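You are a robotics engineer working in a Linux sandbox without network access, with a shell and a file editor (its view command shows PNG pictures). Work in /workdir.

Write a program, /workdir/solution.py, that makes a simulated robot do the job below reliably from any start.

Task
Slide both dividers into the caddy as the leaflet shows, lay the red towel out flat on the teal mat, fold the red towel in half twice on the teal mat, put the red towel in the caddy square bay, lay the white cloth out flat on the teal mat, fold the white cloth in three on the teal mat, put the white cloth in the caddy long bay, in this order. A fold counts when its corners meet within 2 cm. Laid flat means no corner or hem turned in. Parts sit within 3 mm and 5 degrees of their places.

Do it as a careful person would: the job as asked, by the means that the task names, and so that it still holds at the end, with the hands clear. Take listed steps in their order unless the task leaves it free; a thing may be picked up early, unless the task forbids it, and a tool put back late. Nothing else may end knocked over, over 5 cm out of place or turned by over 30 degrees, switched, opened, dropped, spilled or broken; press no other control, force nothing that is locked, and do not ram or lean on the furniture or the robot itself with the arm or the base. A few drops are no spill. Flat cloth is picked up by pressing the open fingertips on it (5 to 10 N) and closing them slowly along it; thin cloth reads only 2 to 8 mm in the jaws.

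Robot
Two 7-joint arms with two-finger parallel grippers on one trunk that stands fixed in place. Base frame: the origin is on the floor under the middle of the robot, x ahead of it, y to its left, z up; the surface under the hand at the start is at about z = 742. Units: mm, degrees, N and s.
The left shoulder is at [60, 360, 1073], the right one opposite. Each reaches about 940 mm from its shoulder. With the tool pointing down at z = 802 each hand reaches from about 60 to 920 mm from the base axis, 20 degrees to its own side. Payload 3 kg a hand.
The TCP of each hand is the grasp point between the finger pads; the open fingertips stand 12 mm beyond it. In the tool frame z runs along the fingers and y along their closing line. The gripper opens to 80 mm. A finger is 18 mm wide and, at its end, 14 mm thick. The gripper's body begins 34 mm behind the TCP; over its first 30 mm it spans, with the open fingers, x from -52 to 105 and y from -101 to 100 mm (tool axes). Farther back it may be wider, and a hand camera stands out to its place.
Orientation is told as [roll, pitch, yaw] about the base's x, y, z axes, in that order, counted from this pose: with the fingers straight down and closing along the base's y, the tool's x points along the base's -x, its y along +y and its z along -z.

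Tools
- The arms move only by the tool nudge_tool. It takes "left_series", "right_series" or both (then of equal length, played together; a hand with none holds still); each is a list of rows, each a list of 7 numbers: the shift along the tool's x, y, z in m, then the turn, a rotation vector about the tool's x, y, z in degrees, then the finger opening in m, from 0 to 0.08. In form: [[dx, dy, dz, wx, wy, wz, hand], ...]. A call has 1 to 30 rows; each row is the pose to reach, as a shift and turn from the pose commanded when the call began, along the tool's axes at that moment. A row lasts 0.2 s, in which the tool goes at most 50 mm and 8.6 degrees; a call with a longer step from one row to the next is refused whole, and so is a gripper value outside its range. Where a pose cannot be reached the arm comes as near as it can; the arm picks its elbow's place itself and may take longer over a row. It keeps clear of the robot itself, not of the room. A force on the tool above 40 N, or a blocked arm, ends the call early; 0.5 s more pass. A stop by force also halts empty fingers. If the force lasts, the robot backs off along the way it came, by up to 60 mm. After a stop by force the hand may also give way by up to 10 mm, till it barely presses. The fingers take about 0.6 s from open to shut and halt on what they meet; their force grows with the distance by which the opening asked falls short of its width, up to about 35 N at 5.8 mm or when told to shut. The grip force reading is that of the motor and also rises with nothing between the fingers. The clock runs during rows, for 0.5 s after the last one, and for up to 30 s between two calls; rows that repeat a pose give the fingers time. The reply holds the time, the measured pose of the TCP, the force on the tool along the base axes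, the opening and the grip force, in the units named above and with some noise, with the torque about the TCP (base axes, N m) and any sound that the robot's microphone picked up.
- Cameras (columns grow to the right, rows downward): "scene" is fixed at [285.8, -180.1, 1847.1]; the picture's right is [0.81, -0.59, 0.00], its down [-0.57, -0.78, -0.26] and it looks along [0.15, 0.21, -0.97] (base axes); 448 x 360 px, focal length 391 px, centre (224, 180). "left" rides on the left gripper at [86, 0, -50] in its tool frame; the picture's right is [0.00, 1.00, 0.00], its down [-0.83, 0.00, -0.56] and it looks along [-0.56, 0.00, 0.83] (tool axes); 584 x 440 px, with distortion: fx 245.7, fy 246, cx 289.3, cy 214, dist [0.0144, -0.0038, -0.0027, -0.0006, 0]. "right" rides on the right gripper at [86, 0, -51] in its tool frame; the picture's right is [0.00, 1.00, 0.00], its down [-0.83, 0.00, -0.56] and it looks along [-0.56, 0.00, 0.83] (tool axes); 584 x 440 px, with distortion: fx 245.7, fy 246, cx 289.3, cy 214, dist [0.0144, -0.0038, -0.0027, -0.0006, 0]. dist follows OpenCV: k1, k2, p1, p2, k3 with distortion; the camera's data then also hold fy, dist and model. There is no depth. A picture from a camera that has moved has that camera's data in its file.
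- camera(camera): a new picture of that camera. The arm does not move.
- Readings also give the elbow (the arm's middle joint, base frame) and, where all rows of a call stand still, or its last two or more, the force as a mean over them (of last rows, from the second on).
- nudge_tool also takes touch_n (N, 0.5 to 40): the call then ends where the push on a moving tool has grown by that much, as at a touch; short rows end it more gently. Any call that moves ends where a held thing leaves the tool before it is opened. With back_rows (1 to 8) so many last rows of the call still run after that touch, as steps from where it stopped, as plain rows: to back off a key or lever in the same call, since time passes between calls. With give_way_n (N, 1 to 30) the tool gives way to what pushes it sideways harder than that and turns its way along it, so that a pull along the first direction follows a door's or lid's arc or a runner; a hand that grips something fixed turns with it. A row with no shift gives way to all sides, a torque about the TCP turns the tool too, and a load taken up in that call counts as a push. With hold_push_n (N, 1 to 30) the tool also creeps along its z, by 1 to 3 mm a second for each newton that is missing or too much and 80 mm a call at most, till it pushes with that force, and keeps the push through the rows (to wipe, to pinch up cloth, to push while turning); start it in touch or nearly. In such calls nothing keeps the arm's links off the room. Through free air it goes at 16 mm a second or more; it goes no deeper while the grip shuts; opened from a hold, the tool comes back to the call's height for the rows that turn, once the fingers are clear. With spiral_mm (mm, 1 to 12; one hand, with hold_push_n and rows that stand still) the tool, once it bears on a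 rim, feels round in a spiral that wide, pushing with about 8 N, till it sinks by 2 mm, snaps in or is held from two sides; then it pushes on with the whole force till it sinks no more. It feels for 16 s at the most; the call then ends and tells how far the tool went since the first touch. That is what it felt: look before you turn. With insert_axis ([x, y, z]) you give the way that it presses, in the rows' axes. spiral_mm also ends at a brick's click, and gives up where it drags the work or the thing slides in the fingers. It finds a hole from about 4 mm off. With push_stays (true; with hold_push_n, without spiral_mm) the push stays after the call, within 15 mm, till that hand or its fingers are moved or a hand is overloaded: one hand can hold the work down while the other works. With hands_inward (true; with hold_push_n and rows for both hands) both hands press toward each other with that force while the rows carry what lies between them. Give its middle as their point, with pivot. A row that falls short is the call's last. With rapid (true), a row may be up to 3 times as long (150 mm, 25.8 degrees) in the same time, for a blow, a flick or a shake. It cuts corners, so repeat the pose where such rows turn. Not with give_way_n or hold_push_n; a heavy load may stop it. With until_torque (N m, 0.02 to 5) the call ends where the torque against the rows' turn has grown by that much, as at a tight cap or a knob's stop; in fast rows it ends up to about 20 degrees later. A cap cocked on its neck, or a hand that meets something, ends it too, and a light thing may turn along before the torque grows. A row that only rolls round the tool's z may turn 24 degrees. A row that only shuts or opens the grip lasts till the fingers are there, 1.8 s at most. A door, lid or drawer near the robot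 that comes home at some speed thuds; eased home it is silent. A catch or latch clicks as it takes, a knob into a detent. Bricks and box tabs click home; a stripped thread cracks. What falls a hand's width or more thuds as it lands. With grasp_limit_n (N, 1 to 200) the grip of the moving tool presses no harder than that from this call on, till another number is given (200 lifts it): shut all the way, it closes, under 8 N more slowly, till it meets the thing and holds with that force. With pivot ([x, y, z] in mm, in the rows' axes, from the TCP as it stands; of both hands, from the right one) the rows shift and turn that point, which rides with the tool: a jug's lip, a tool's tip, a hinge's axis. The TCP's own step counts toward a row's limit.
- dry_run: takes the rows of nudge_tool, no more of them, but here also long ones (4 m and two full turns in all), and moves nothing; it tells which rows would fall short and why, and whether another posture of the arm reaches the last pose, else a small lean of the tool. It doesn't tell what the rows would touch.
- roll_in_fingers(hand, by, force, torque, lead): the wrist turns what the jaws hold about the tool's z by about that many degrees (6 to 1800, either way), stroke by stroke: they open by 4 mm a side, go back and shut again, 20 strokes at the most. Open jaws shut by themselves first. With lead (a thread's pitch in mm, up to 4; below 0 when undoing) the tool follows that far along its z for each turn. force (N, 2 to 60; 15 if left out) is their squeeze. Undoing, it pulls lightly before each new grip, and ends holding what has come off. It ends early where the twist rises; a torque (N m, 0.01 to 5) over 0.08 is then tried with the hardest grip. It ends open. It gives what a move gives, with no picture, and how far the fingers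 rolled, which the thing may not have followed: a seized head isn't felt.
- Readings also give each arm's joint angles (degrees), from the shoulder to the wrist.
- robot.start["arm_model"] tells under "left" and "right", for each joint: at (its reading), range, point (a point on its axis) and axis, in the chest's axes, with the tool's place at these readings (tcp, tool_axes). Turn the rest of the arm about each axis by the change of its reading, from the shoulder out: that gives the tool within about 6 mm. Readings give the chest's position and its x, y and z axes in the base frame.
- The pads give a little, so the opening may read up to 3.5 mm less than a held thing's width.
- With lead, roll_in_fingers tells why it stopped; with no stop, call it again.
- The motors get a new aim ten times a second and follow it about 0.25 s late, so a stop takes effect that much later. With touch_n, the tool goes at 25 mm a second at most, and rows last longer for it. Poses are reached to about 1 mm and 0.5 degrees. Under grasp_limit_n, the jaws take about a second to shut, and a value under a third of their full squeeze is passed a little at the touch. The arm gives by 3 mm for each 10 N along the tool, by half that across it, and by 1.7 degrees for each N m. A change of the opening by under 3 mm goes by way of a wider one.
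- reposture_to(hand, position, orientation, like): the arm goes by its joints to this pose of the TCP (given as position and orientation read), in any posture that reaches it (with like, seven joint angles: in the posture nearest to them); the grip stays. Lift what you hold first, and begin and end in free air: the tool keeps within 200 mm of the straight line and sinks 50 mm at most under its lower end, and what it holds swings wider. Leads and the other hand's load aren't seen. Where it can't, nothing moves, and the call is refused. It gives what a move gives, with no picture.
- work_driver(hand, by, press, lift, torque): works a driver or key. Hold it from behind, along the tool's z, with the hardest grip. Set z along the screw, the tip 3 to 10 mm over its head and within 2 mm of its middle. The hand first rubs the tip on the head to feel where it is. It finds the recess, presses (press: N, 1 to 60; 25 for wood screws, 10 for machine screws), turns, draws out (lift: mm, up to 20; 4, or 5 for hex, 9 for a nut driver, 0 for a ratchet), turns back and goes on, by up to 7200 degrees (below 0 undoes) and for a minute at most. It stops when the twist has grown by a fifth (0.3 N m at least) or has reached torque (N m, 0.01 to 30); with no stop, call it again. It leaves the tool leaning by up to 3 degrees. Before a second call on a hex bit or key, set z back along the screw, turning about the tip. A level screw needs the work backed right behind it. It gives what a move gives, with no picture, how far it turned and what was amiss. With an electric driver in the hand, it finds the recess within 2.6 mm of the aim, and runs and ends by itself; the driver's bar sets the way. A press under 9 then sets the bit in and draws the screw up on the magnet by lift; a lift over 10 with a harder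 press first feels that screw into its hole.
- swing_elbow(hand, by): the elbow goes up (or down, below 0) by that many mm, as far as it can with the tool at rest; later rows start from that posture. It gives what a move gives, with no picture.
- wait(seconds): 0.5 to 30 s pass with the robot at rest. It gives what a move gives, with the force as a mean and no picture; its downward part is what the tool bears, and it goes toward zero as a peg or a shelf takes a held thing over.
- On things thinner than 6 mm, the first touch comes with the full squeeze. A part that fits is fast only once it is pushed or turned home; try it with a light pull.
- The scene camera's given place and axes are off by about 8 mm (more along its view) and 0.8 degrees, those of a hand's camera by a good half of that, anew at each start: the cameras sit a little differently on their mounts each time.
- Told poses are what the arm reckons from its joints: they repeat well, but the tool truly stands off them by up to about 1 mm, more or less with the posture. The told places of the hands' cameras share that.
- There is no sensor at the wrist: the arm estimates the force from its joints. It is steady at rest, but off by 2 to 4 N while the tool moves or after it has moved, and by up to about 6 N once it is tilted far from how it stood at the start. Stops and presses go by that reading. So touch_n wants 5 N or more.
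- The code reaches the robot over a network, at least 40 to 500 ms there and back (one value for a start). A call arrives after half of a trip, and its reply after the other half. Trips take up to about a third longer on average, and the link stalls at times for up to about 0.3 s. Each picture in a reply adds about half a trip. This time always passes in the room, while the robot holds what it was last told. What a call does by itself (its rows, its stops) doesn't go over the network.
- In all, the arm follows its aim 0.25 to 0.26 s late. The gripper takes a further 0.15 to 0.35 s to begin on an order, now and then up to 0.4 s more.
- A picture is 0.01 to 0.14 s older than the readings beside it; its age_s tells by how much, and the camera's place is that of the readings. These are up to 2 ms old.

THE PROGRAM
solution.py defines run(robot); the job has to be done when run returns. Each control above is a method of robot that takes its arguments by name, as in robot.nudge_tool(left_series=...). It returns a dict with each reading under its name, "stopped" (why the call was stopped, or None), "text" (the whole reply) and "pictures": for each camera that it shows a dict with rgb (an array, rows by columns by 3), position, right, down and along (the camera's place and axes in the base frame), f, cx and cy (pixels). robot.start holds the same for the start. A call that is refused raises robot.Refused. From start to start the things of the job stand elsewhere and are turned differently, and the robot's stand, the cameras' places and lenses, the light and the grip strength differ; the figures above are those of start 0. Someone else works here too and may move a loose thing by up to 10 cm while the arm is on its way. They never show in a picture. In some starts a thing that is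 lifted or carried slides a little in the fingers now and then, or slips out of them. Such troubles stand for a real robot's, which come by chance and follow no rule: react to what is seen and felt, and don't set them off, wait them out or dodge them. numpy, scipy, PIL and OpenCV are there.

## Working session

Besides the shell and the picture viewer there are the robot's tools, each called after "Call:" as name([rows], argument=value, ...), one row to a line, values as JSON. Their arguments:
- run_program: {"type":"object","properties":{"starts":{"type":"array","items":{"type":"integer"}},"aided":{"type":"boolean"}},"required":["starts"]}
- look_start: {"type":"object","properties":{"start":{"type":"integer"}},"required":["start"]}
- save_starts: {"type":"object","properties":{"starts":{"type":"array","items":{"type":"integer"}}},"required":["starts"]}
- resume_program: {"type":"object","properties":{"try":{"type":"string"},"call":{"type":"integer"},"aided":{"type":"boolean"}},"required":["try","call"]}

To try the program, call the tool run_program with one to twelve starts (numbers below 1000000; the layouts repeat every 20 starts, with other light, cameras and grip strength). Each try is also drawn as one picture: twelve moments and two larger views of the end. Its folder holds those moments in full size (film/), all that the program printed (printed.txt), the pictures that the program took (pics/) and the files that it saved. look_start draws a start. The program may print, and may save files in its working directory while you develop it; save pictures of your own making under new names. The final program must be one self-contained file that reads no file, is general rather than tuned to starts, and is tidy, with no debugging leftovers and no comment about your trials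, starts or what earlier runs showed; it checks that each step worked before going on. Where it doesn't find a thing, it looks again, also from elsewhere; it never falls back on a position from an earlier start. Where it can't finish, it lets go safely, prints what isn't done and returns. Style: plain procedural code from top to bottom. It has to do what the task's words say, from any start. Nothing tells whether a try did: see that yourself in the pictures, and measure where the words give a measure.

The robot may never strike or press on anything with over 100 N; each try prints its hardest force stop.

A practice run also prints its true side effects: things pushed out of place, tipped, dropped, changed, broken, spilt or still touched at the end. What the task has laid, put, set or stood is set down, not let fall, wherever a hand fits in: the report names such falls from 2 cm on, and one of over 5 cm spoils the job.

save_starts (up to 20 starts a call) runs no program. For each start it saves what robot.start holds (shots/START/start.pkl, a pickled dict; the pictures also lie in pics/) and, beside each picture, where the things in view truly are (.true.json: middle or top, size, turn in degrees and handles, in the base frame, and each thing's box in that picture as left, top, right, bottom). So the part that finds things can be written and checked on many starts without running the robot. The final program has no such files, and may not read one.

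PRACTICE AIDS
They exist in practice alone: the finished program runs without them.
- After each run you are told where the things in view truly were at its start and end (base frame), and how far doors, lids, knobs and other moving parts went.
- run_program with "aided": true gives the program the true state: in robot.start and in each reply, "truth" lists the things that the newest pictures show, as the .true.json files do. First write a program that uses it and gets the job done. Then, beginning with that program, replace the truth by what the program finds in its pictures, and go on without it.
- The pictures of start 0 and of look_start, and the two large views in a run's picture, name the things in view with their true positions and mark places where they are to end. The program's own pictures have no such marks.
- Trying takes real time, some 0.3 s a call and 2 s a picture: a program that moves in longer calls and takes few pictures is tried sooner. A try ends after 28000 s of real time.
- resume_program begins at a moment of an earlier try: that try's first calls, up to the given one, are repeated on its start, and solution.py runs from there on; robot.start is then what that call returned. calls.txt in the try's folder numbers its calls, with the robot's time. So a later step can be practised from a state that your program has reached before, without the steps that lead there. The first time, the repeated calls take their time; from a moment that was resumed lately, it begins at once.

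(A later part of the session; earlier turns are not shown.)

```bash
cd /workdir/dev; ls; wc -l p*.py dbg.py; cat mk.sh
```

```text
brief.py
dbg.py
e1.py
e10.py
e11.py
e12.py
e13.py
e14.py
e15.py
e16.py
e16lib.py
e17.py
e17lib.py
e18.py
e19.py
e2.py
e20.py
e21.py
e22.py
e23.py
e24.py
e25.py
e26.py
e27.py
e28.py
e29.py
e3.py
e30.py
e31.py
e32.py
e33.py
e4.py
e5.py
e6.py
e7.py
e8.py
e9.py
ed.py
lib0.py
mk.sh
mkst.py
mont.py
off.py
old_p40_a.txt
old_p60_a.txt
old_p60_b.txt
old_p60_c.txt
old_p60_d.txt
old_p60_e.txt
old_p60_f.txt
old_p60_g.txt
old_p60_h.txt
old_p60_i.txt
old_p60_j.txt
old_p60_k.txt
old_p60_l.txt
old_p60_m.txt
old_p60_n.txt
p00_head.py
p10_motion.py
p20_vision.py
p30_survey.py
p40_dividers.py
p50_cloth_seeing.py
p60_cloth.py
sheet.py
st.py
st16_4.py
st27_9.py
tp.py
tp2.py
undefined.py
    39 p00_head.py
   204 p10_motion.py
   158 p20_vision.py
   232 p30_survey.py
   437 p40_dividers.py
    99 p50_cloth_seeing.py
   688 p60_cloth.py
    76 dbg.py
  1933 total
#!/bin/bash
cd /workdir/dev; cat p[0-8][0-9]_*.py dbg.py $@ > ../solution.py; python3 -m py_compile ../solution.py; date
```

```bash
cd /workdir/dev; cat p00_head.py p10_motion.py
```

```text
"""Fit the dividers into the caddy, then flatten, fold and stow the towel and the cloth.

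Lengths are in mm, angles in degrees, and everything is in the robot's base frame.
"""
import itertools
import math
import re

import cv2
import numpy as np
from scipy import ndimage
from scipy.optimize import least_squares
from scipy.spatial.transform import Rotation

HANDS = ("left", "right")
SIDE = {"left": 1.0, "right": -1.0}
SHOULDER = {"left": np.array([60.0, 360.0]), "right": np.array([60.0, -360.0])}
REACH = 795.0                      # level reach from a shoulder with the tool pointing down
TIP = 12.0                         # the fingertips stand this far beyond the TCP
CAMERA_AT = np.array([86.0, 0.0, -50.0])
UP_IN_PICTURE = np.array([0.0, 0.24, -0.97])   # the vertical in the axes of a hand's camera as it looks down
UP = np.array([0.0, 0.0, 1.0])

SURFACE = 742.0                    # about the height of the work surface, until it is measured
MAT_SIZE = (340.0, 320.0)
MAT_THICKNESS = 2.0
MAT_TINT = np.array([0.477, 1.0, 0.951])
CADDY_SIZE, CADDY_HEIGHT, CADDY_WALL = 304.0, 40.0, 4.0
LONG_SLOT, SHORT_SLOT = -24.0, 45.0        # how far the slots lie from the caddy's middle, in its own axes
DIVIDER_LENGTH = {"long": 294.0, "short": 168.0}
DIVIDER_HEIGHT, DIVIDER_THICKNESS = 50.0, 4.0
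CLOTH_SIDE = 260.0
CLOTH_NAME = {"red": "red towel", "white": "white cloth"}

STATE = {}


class Trouble(Exception):
    """A step did not come out as it should."""


# ---------------------------------------------------------------- moving the hands

def turned(yaw=0.0, pitch=0.0, roll=0.0):
    """Tool axes for these angles, counted from the pose with the fingers straight down."""
    return Rotation.from_euler("xyz", [roll, pitch, yaw], degrees=True).as_matrix() @ np.diag([-1.0, 1.0, -1.0])


def unit(vector):
    return np.asarray(vector, float) / max(np.linalg.norm(vector), 1e-9)


def heading(vector):
    return math.degrees(math.atan2(vector[1], vector[0]))


def towards(angle):
    return np.array([math.cos(math.radians(angle)), math.sin(math.radians(angle))])


def across(vector):
    """The level vector turned a quarter turn to the left."""
    return np.array([-vector[1], vector[0]])


def wrapped(angle, middle=0.0, period=360.0):
    return (angle - middle + period / 2) % period - period / 2 + middle


def at(xy, z):
    return np.array([xy[0], xy[1], z], float)


def other(hand):
    return "right" if hand == "left" else "left"


def stretch_to(hand, point):
    return np.linalg.norm(np.asarray(point)[:2] - SHOULDER[hand])


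def nearer_hand(point):
    return min(HANDS, key=lambda hand: stretch_to(hand, point))


def position(hand):
    return np.array(STATE["reading"][hand + "_position"], float)


def axes(hand):
    roll, pitch, yaw = STATE["reading"][hand + "_orientation"]
    return turned(yaw, pitch, roll)


def force(hand):
    return np.array(STATE["reading"][hand + "_wrist_force"], float)


def opening(hand):
    return STATE["reading"][hand + "_grip_width"]


def holding(hand):
    return STATE["grip"][hand] == 0 and opening(hand) > 0.8


def play(paths, **options):
    """Run each hand through its list of (position, axes, opening); returns why it stopped, or None."""
    count = max(len(path) for path in paths.values())
    for first in range(0, count, 30):
        series = {}
        for hand, path in paths.items():
            origin, frame = position(hand), axes(hand)
            part = (list(path) + [path[-1]] * (count - len(path)))[first:first + 30]
            series[hand + "_series"] = [
                [float(v) for v in (*(frame.T @ (place - origin) / 1000),
                                    *Rotation.from_matrix(frame.T @ pose).as_rotvec(degrees=True),
                                    min(grip, 80.0) / 1000)]
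                for place, pose, grip in part]
            STATE["grip"][hand] = part[-1][2]
        try:
            STATE["reading"] = STATE["robot"].nudge_tool(**series, **options)
        except STATE["robot"].Refused as refusal:
            return f"a hand fell short of its path ({refusal})"
        watch_arm()  #D
        if STATE["reading"]["stopped"]:
            return STATE["reading"]["stopped"]
    return None


def yaw_and_lean(hand, pose):
    """Split tool axes into a turn about the vertical, within the wrist's range, and the lean that remains."""
    x, y, z, w = Rotation.from_matrix(pose @ turned().T).as_quat()
    yaw = wrapped(2 * math.degrees(math.atan2(z, w)), -70 * SIDE[hand])
    return yaw, Rotation.from_matrix(turned(yaw).T @ pose).as_rotvec(degrees=True)


def route(goals, step, rest):
    """Paths that take the hands through their waypoints together, with a soft start and end.

    goals maps a hand to a waypoint (position, axes, opening) or to a list of them; None keeps a value.
    """
    tracks = {}
    for hand, points in goals.items():
        place, pose, grip = position(hand), axes(hand), STATE["grip"][hand]
        track = [np.hstack([place, *yaw_and_lean(hand, pose), grip])]
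        for point in points if isinstance(points, list) else [points]:
            point = tuple(point) + (None,) * (3 - len(point))
            place, pose, grip = (old if new is None else new for old, new in zip((place, pose, grip), point))
            track.append(np.hstack([place, *yaw_and_lean(hand, pose), grip]))
        tracks[hand] = np.array(track)
    legs = np.max([np.maximum(np.linalg.norm(np.diff(t[:, :3], axis=0), axis=1) / step,
                              np.hypot(np.diff(t[:, 3]), np.linalg.norm(np.diff(t[:, 4:7], axis=0), axis=1)) / 7.2)
                   for t in tracks.values()], axis=0) + 1e-3
    marks = np.concatenate([[0.0], np.cumsum(legs)])
    strides = np.ones(math.ceil(marks[-1]) + 1)
    strides[[0, -1]] = 0.5
    moments = np.concatenate([np.cumsum(strides) / strides.sum() * marks[-1], [marks[-1]] * rest])
    paths = {}
    for hand, track in tracks.items():
        rows = np.column_stack([np.interp(moments, marks, track[:, k]) for k in range(7)])
        grips = track[np.clip(np.searchsorted(marks, moments), 1, len(marks) - 1), 7]
        paths[hand] = [(row[:3], turned(row[3]) @ Rotation.from_rotvec(row[4:], degrees=True).as_matrix(), grip)
                       for row, grip in zip(rows, grips)]
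    return paths


def move(goals, step=42.0, rest=0, **options):
    """Take the hands through their waypoints, going on where cloth that brushes off an open hand ends a call."""
    paths = route(goals, step, rest)
    for _ in range(4):
        why = play(paths, **options)
        if why: log("STOP", why[:120])  #D
        if not why or "left the tool" not in why:
            break
        reached = int(np.argmin(sum(np.linalg.norm([row[0] - position(hand) for row in path], axis=1) for hand, path in paths.items())))
        paths = {hand: path[reached:] for hand, path in paths.items()}
    return why


def elbow_offset(hand):
    """How far the elbow has swung outward from the upright plane through the shoulder and the wrist."""
    wrist = position(hand) - 200 * axes(hand)[:, 2]
    return SIDE[hand] * (np.array(STATE["reading"][hand + "_elbow"])[:2] - SHOULDER[hand]) @ across(unit(wrist[:2] - SHOULDER[hand]))


def raise_elbow(hand, limit=70):
    """Bring back an elbow that has swung aside, where it might meet the wall or the other arm."""
    if abs(elbow_offset(hand)) > (limit if hand == "left" else 110):
        was = elbow_offset(hand)  #D
        STATE["reading"] = STATE["robot"].swing_elbow(hand=hand, by=200)
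        log("elbow!", hand, was, elbow_offset(hand), [int(a) for a in STATE["reading"][hand + "_joint angles"]])  #D


def go(goals, **options):
    """Move through free air, and make sure that the hands got there."""
    for _ in range(2):
        why = move(goals, **options)
        if why:
            raise Trouble(why)
        for hand in goals:
            raise_elbow(hand)
        goals = {hand: points[-1] if isinstance(points, list) else points for hand, points in goals.items()}
        if all(np.linalg.norm(position(hand) - point[0]) < 8 for hand, point in goals.items()):
            return
    show("NOT THERE"); log(goals, STATE["reading"]["text"][:400])  #D
    raise Trouble("a hand did not get to its place")


def swing(hand, place, pose):
    """Take an empty hand a long way by its joints, ending with the elbow upright over the arm's own line."""
    stretch, turn = stretch_to(hand, place), -SIDE[hand] * heading(place[:2] - SHOULDER[hand])
    like = [turn, np.interp(stretch, (350, 800), (-28, 55)), 0, np.interp(stretch, (350, 800), (155, 50)), 0, 65,
            turn + SIDE[hand] * yaw_and_lean(hand, pose)[0]]
    try:
        STATE["reading"] = STATE["robot"].reposture_to(
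            hand=hand, position=place.tolist(), like=[float(angle) for angle in like],
            orientation=Rotation.from_matrix(pose @ turned().T).as_euler("xyz", degrees=True).tolist())
        log("swung", hand, [int(a) for a in STATE["reading"][hand + "_joint angles"]], STATE["reading"]["stopped"] or "")  #D
    except STATE["robot"].Refused as refusal:
        log("REFUSED", hand, place, str(refusal)[:200])  #D
        pass


def settle(hand, place, pose):
    """Bring a hand to a pose as exactly as the arm allows."""
    for _ in range(4):
        why = move({hand: (place, pose)}, step=15.0, rest=1)
        if why:
            raise Trouble(why)
        if np.linalg.norm(position(hand) - place) < 0.35 and Rotation.from_matrix(axes(hand).T @ pose).magnitude() < 0.003:
            return


def set_grip(grips, rows=1):
    """Open or shut the fingers with the hands at rest."""
    return play({hand: [(position(hand), axes(hand), grip)] * rows for hand, grip in grips.items()})


def camera_pose(spot, yaw=0.0, pitch=20.0, roll=0.0):
    """The waypoint that brings a hand's camera to the spot."""
    pose = turned(yaw, pitch, roll)
    return np.asarray(spot, float) - pose @ CAMERA_AT, pose
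```

```bash
cd /workdir/dev; cat p20_vision.py p30_survey.py
```

```text
# ---------------------------------------------------------------- seeing

def mounted(view, mount):
    """The view as seen from a camera that sits off its told place by mount (shift, then turn, in its own axes)."""
    place, frame = view["told"]
    return dict(view, place=place + frame @ mount[:3],
                frame=frame @ Rotation.from_rotvec(mount[3:6], degrees=True).as_matrix())


def view_of(picture, hand):
    frame = Rotation.from_matrix(np.column_stack([picture["right"], picture["down"], picture["along"]])).as_matrix()
    lens = np.array([[picture["f"], 0, picture["cx"]], [0, picture.get("fy", picture["f"]), picture["cy"]], [0, 0, 1.0]])
    view = mounted({"rgb": np.asarray(picture["rgb"], np.float32) * STATE["balance"][hand],
                    "told": (np.array(picture["position"], float), frame),
                    "lens": lens, "dist": np.array(picture.get("dist", np.zeros(5)), float),
                    "tcp": position(hand), "tool": axes(hand), "opening": opening(hand)}, STATE["mount"][hand])
    view["free"] = clear_of_hand(view)
    return view


def look(hand):
    return view_of(STATE["robot"].camera(camera=hand)["pictures"][hand], hand)


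def pixels_of(view, points):
    """Where the points show in the picture; points out of sight get a place outside it."""
    local = (np.asarray(points, float) - view["place"]) @ view["frame"]
    depth = np.maximum(local[..., 2], 1e-6)
    x, y = local[..., 0] / depth, local[..., 1] / depth
    excess = np.maximum(np.hypot(x, y) / 1.9, 1.0)
    x, y = x / excess, y / excess
    k1, k2, p1, p2, k3 = view["dist"]
    r2 = x * x + y * y
    swell = 1 + r2 * (k1 + r2 * (k2 + r2 * k3))
    u = view["lens"][0, 0] * (x * swell + 2 * p1 * x * y + p2 * (r2 + 2 * x * x)) + view["lens"][0, 2]
    v = view["lens"][1, 1] * (y * swell + 2 * p2 * x * y + p1 * (r2 + 2 * y * y)) + view["lens"][1, 2]
    return np.stack([u, v], axis=-1)


def rays_of(view, pixels):
    flat = cv2.undistortPoints(np.asarray(pixels, float).reshape(-1, 1, 2), view["lens"], view["dist"]).reshape(-1, 2)
    return np.column_stack([flat, np.ones(len(flat))]) @ view["frame"].T


def on_plane(view, pixels, point, normal=UP):
    """Where the pixels' rays meet the plane through the point."""
    rays = rays_of(view, pixels)
    return view["place"] + rays * ((np.asarray(point) - view["place"]) @ normal / (rays @ normal))[:, None]


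def sample(image, pixels, outside=0.0):
    pixels = np.asarray(pixels, np.float32)
    return cv2.remap(image, pixels[..., 0].copy(), pixels[..., 1].copy(), cv2.INTER_LINEAR,
                     borderMode=cv2.BORDER_CONSTANT, borderValue=(outside,) * 3)


def tints(rgb):
    """Redness and blueness against green, each between -1 and 1 and free of brightness."""
    red, green, blue = np.moveaxis(cv2.GaussianBlur(rgb, (0, 0), 0.8), -1, 0)
    return (red - green) / (red + green + 6), (blue - green) / (blue + green + 6)


def light(view, weights):
    """A mix of the colour channels in linear light, in which blurred edges keep their place."""
    return (128 * (view["rgb"] / 128) ** 2.1) @ np.float32(weights)


def colour_mask(rgb, colour):
    redness, blueness = tints(rgb)
    if colour == "teal":
        return (redness < -0.17) & (blueness > -0.2)
    if colour == "yellow":
        limit = np.where(rgb[..., 1] > np.percentile(rgb[..., 1], 70), -0.22, -0.36) - 1.2 * redness
        return (blueness < np.maximum(limit, -0.6)) & (redness > -0.05) & (redness < 0.4)
    if colour == "red":
        return (redness + 0.6 * blueness > 0.13) & (redness > 0.12) & (blueness > -0.45)
    neutral = (redness > -0.12) & (redness < 0.16) & (blueness > -0.15 + 0.2 * np.maximum(redness, 0))
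    return neutral & (rgb.sum(axis=-1) > 12)


def blobs(mask, least):
    """The connected parts of a mask that have at least so many pixels, largest first."""
    count, labels, stats, _ = cv2.connectedComponentsWithStats(mask.astype(np.uint8), connectivity=4)
    order = 1 + np.argsort(-stats[1:, cv2.CC_STAT_AREA])
    return [labels == k for k in order if stats[k, cv2.CC_STAT_AREA] >= least]


def clear_of_hand(view):
    """The part of a hand's picture that its own fingers and body leave free."""
    free = np.ones(view["rgb"].shape[:2], np.uint8)
    half = view["opening"] / 2
    for side in (-1, 1):
        for box in ([(x, y, z) for x in (-14, 14) for y in (half - 4, half + 19) for z in (-14, 16)],
                    [(x, y, z) for x in (-16, 17) for y in (half + 2, half + 33) for z in (-6, -36)]):
            corners = view["tcp"] + np.array(box) * [1, side, 1] @ view["tool"].T
            cv2.fillConvexPoly(free, cv2.convexHull(pixels_of(view, corners).astype(np.int32)), 0)
    body = view["tcp"] + np.array([[24, 0, -29]]) @ view["tool"].T
    free[max(int(pixels_of(view, body)[0, 1]), 0):] = 0
    return free


def plan(view, z, middle, half, grain=1.0):
    """A picture of the plane at height z from straight above: rows run along x, columns along y."""
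    ticks = np.arange(-half, half + grain / 2, grain)
    xs, ys = np.meshgrid(middle[0] + ticks, middle[1] + ticks, indexing="ij")
    pixels = pixels_of(view, np.stack([xs, ys, np.full_like(xs, z)], axis=-1))
    return {"rgb": sample(view["rgb"], pixels), "seen": sample(view["free"].astype(np.float32), pixels) > 0.99,
            "origin": np.asarray(middle[:2], float) - half, "grain": grain}


def outline(chart, mask):
    """The outer border of a mask in a plan, as points in the base frame, counter-clockwise."""
    borders, _ = cv2.findContours(mask.astype(np.uint8), cv2.RETR_EXTERNAL, cv2.CHAIN_APPROX_NONE)
    points = chart["origin"] + max(borders, key=len)[:, 0, ::-1] * chart["grain"]
    return points if cv2.contourArea(points.astype(np.float32), True) > 0 else points[::-1]


def box_round(points):
    """Middle, heading of the longer side, length and width of the least rectangle round the points."""
    middle, (length, width), angle = cv2.minAreaRect(np.asarray(points, np.float32))
    if length < width:
        length, width, angle = width, length, angle + 90
    return np.array(middle, float), wrapped(angle, 0, 180), length, width


def box_corners(middle, angle, length, width, z):
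    along = towards(angle)
    return np.array([at(middle + a * along * length / 2 + b * across(along) * width / 2, z)
                     for a, b in ((-1, -1), (1, -1), (1, 1), (-1, 1))])


def edge_pixels(view, signal, start, end, inward, search, least):
    """Where the signal rises most steeply towards the inside, near the picture of the line from start to end."""
    shares = np.linspace(0.06, 0.94, 40)[:, None]
    points = start + (end - start) * shares
    base = pixels_of(view, points)
    run = pixels_of(view, points + unit(end - start)) - base
    normal = np.column_stack([-run[:, 1], run[:, 0]]) / np.maximum(np.linalg.norm(run, axis=1), 1e-9)[:, None]
    normal *= np.sign(np.sum(normal * (pixels_of(view, points + inward) - base), axis=1))[:, None]
    offsets = np.arange(-search - 2, search + 2.01, 0.25)
    grid = base[:, None] + normal[:, None] * offsets[:, None]
    sideways = normal[:, None, ::-1] * [1, -1]
    profiles = np.mean([sample(signal, grid + k * sideways) for k in (-2, -1, 0, 1, 2)], axis=0)
    slopes = 4 * ndimage.gaussian_filter1d(profiles, 3.0, axis=1, order=1)
    peaks = 1 + np.argmax(slopes[:, 1:-1], axis=1)
    before, top, after = (slopes[np.arange(len(base)), peaks + k] for k in (-1, 0, 1))
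    found = offsets[peaks] + 0.125 * (after - before) / np.maximum(2 * top - before - after, 1e-6)
    free = sample(view["free"].astype(np.float32), grid).min(axis=1) > 0.99
    return (base + normal * found[:, None])[free & (np.abs(found) < search) & (top > least)]


def misses(view, pixels, start, end):
    """How many pixels each of these lies off the picture of the line from start to end."""
    if not len(pixels):
        return np.zeros(0)
    return rays_of(view, pixels) @ unit(np.cross(start - view["place"], end - view["place"])) * view["lens"][0, 0]


# ---------------------------------------------------------------- the bench, the mat and the caddy

def lift_clear(hands):
    """Raise low hands straight up, clear of everything on the bench."""
    clear = STATE["mat"]["z"] + 150
    low = {hand: (at(position(hand), clear),) for hand in hands if position(hand)[2] < clear - 10}
    if low:
        move(low)


def park(*hands):
    """Raise the hands and draw them back to their own sides."""
    lift_clear(hands)
    for hand in hands:
        place = np.array([410.0, 470.0 * SIDE[hand], STATE["mat"]["z"] + 270])
        if np.linalg.norm(position(hand) - place) < 10:
            continue
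        if not holding(hand):
            swing(hand, place, turned(-30 * SIDE[hand]))
        if np.linalg.norm(position(hand) - place) > 10:
            move({hand: (place, turned(-30 * SIDE[hand]))})


def let_go():
    """Set down on the mat whatever the hands hold, and draw them back."""
    for hand in HANDS:
        if holding(hand):
            if not holding(other(hand)):
                park(other(hand))
                over = at(STATE["mat"]["middle"], max(position(hand)[2], STATE["mat"]["z"] + 150))
                move({hand: [(at(position(hand), over[2]),), (over, turned())]})
            lowering = {each: (at(position(each), STATE["mat"]["z"] + TIP + 6),) for each in HANDS if holding(each)}
            move(lowering, step=5.0, touch_n=8)
            set_grip({each: 40.0 for each in lowering}, 2)
    park(*HANDS)


def look_down(hand, xy, height, yaw=0.0):
    """A picture from that high over a point of the bench."""
    place, pose = camera_pose(at(xy, STATE["mat"]["z"] + height), yaw)
    place[:2] = SHOULDER[hand] + unit(place[:2] - SHOULDER[hand]) * np.clip(stretch_to(hand, place), 330, 700)
    lift_clear([hand])
    if abs(elbow_offset(hand)) > 25:
        swing(hand, place, pose)
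    go({hand: (place, pose, 80.0)}, rest=1)
    return look(hand)


def search(finder, what, hands=HANDS):
    """Look over the bench, from one place after another, until the finder gives something."""
    for x, y, height in ((520, 290, 450), (500, 130, 480), (650, 400, 480), (400, 480, 420)):
        for hand in (hand for hand in hands if not holding(hand)):
            if abs(position(other(hand))[1]) < 380 and y < 250:
                park(other(hand))
            found = finder(look_down(hand, (x, y * SIDE[hand]), height))
            if found is not None:
                return found
    raise Trouble(f"the {what} was not found")


def spot_mat(view):
    chart = plan(view, STATE["mat"]["z"], view["place"], 600, 2.0)
    for part in blobs(colour_mask(chart["rgb"], "teal"), 10000)[:1]:
        middle, angle, length, width = box_round(outline(chart, part))
        if width > 0.75 * MAT_SIZE[1]:
            return {"middle": middle, "angle": angle, "length": length, "width": width, "z": STATE["mat"]["z"]}
    return None


def feel_mat(hand):
    """Find the mat's height by resting the shut fingertips on it."""
    mat = STATE["mat"]
    go({hand: [(at(mat["middle"], mat["z"] + 160), turned(), 0.0), (at(mat["middle"], mat["z"] + TIP + 18),)]}, rest=1)
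    if not move({hand: (at(mat["middle"], mat["z"] - 10),)}, step=3.0, touch_n=6):
        raise Trouble("the mat was not felt")
    play({hand: [(position(hand), axes(hand), 0.0)] * 6}, hold_push_n=6)
    show("felt", [hand])  #D
    mat["z"] = position(hand)[2] - TIP - 0.5
    go({hand: (position(hand) + 100 * UP, None, 80.0)})


def calibrate(hand):
    """Find how the hand's camera truly sits, and the mat's place, from views of the mat's edges."""
    mat = STATE["mat"]
    views = []
    for ahead, height, yaw, pitch in ((0, 350, -75 * SIDE[hand], 24), (0, 350, 75 * SIDE[hand], 24),
                                      (-140, 220, 0, -3), (35, 260, 0, 36)):
        go({hand: camera_pose(at(mat["middle"] + [ahead, 0], mat["z"] + height), yaw, pitch)}, rest=1)
        views.append(look(hand))
    guess = np.array([0, 0, 0, 0, 0, 0, *mat["middle"], mat["angle"], mat["length"], mat["width"], mat["z"]], float)
    for reach in (22, 6, 2.5):
        corners = box_corners(guess[6:8], *guess[8:])
        edges = [(view, k, edge_pixels(mounted(view, guess), light(view, (-1, 1, 0)), corners[k - 1], corners[k],
                                       unit(2 * corners.mean(axis=0) - corners[k - 1] - corners[k]), reach, 3))
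                 for view in views for k in range(4)]

        def errors(values):
            box = box_corners(values[6:8], *values[8:])
            return np.concatenate([misses(mounted(view, values), pixels, box[k - 1], box[k]) for view, k, pixels in edges]
                                  + [values[:3] / 20, values[3:6] / 2, [2 * (values[11] - mat["z"])]])

        guess = least_squares(errors, guess, loss="soft_l1", f_scale=0.3).x
    if np.sum(np.abs(errors(guess)) < 0.5) < 250:
        raise Trouble(f"the {hand} camera could not be set by the mat's edges")
    STATE["mount"][hand] = guess[:6]
    STATE["mat"] = {"middle": guess[6:8], "angle": guess[8], "length": guess[9], "width": guess[10], "z": mat["z"]}
    log("calibrated", hand, guess)  #D
    tint = np.median(views[0]["rgb"][colour_mask(views[0]["rgb"], "teal")], axis=0)
    STATE["balance"][hand] = np.float32(MAT_TINT * tint[1] / tint)


def mat_heading():
    return wrapped(STATE["mat"]["angle"], 0, 90)


def on_mat(ahead, left):
    """A point given from the mat's middle, along its sides."""
    return STATE["mat"]["middle"] + ahead * towards(mat_heading()) + left * across(towards(mat_heading()))


def rim_level():
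    return STATE["mat"]["z"] - MAT_THICKNESS + CADDY_HEIGHT


def spot_caddy(view):
    """The caddy's rough place: a grey square with coloured bench all round it."""
    grain = 4.0
    chart = plan(view, rim_level(), view["place"], 560, grain)
    grey = np.where(chart["seen"], 2.0 * colour_mask(chart["rgb"], "grey") - 1, 0).astype(np.float32)
    ticks = np.arange(-60, 61) * grain
    xs, ys = np.meshgrid(ticks, ticks, indexing="ij")
    best = (0.0, None)
    for angle in range(-45, 45, 3):
        c, s = towards(angle)
        inside = CADDY_SIZE / 2 - np.maximum(np.abs(c * xs + s * ys), np.abs(c * ys - s * xs))
        band, ring = (inside > 0) & (inside < 40), (inside < 0) & (inside > -14)
        score = cv2.filter2D(grey, -1, np.float32(band / band.sum() - ring / ring.sum()), borderType=cv2.BORDER_CONSTANT)
        if score.max() > best[0]:
            cell = np.array(np.unravel_index(np.argmax(score), score.shape))
            best = (score.max(), {"middle": chart["origin"] + cell * grain, "angle": float(angle)})
    return best[1] if best[0] > 1.1 else None


def fit_caddy(view, caddy, way=None):
    """The caddy's exact place, or only its place along one way, from the outline of its rim; None if the picture does not bear it out."""
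    signal = -np.abs(light(view, (1, -1, 0))) - np.abs(light(view, (0, 1, -1)))
    yellow = ndimage.binary_dilation(colour_mask(view["rgb"], "yellow"), iterations=2)
    view = dict(view, free=view["free"] & ~yellow)
    guess = np.array([*caddy["middle"], caddy["angle"], 0.0])

    def sides(values):
        for k in range(4):
            outward = towards(values[2] + 90 * k)
            from_outside = (view["place"][:2] - values[:2]) @ outward > CADDY_SIZE / 2
            z = rim_level() + values[3] - (CADDY_HEIGHT - 2 if from_outside else 2)
            middle = values[:2] + outward * (CADDY_SIZE / 2 - 2)
            yield at(middle - 150 * across(outward), z), at(middle + 150 * across(outward), z), at(outward, 0)

    for reach in (12, 4, 2):
        edges = [edge_pixels(view, signal, start + 2 * outward, end + 2 * outward, -outward, reach, 2.5)
                 for start, end, outward in sides(guess)]

        def errors(values):
            parts = [[values[3] / 2], (values[:3] - guess[:3]) / 100]
            for pixels, (start, end, outward) in zip(edges, sides(values)):
                clear = unit(np.cross(end - start, start - view["place"]))
                clear *= 2 * np.sign(clear @ outward)
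                parts.append(misses(view, pixels, start + clear, end + clear))
            return parts

        guess = least_squares(lambda values: np.concatenate(errors(values)), guess, loss="cauchy", f_scale=0.5).x
    agreeing = [np.sum(np.abs(part) < 0.8) for part in errors(guess)[2:]]
    if way is None:
        return {"middle": guess[:2], "angle": guess[2]} if sorted(agreeing)[1] >= 6 and sum(agreeing) >= 40 else None
    facing = [count for k, count in enumerate(agreeing) if abs(towards(guess[2] + 90 * k) @ way) > 0.7]
    if min(facing) < 5 or sum(facing) < 18:
        return None
    return {"middle": caddy["middle"] + way * ((guess[:2] - caddy["middle"]) @ way), "angle": guess[2]}


def in_caddy(caddy, along, left):
    """A point given in the caddy's own axes: along the long divider, and towards the short one's side."""
    return caddy["middle"] + along * towards(caddy["angle"]) + left * across(towards(caddy["angle"]))


def ribs_show(view, caddy):
    """How plainly ribs show where the leaflet has the three slots, on walls that are otherwise smooth."""
    wall = CADDY_SIZE / 2 - 8
    shade = np.log(cv2.GaussianBlur(view["rgb"].mean(axis=2), (0, 0), 0.6) + 8)
    total = 0.0
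    for slot, run in (((-wall, LONG_SLOT), (0, 1)), ((wall, LONG_SLOT), (0, 1)), ((SHORT_SLOT, wall), (1, 0))):
        grid = [[at(in_caddy(caddy, *(np.array(slot) + k * np.array(run))), rim_level() - depth) for k in range(-14, 15)]
                for depth in range(4, 28, 4)]
        total += np.abs(np.diff(sample(shade, pixels_of(view, grid)), axis=1)).mean()
    return total


def find_caddy():
    """Find the caddy and which way round it stands."""
    park(*filter(holding, HANDS))
    caddy = STATE.get("caddy")
    for height in (390, 430, 360):
        caddy = caddy or search(spot_caddy, "caddy", ("right", "left"))
        hand = nearer_hand(caddy["middle"])
        hand = other(hand) if holding(hand) else hand
        park(other(hand))
        view = look_down(hand, caddy["middle"] - [55, 0], height)
        caddy = fit_caddy(view, spot_caddy(view) or caddy)
        if caddy is not None:
            ways = [dict(caddy, angle=wrapped(caddy["angle"] + turn)) for turn in (0, 90, 180, 270)]
            known = STATE.get("caddy")
            STATE["caddy"] = max(ways, key=lambda way: -abs(wrapped(way["angle"] - known["angle"])) if known else ribs_show(view, way))
            return
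    raise Trouble("the caddy's rim was not made out")


def survey():
    """Find the mat, set both cameras by it, and find the caddy."""
    STATE["mat"] = search(spot_mat, "teal mat")
    headings = {}
    for hand in HANDS:
        park(other(hand))
        if hand == "left":
            feel_mat(hand)
        calibrate(hand)
        headings[hand] = mat_heading()
    for hand in HANDS:
        STATE["mount"][hand][3:] += (headings[other(hand)] - headings[hand]) / 2 * UP_IN_PICTURE
    STATE["mat"]["angle"] += (headings["left"] - headings["right"]) / 2
    find_caddy()
```

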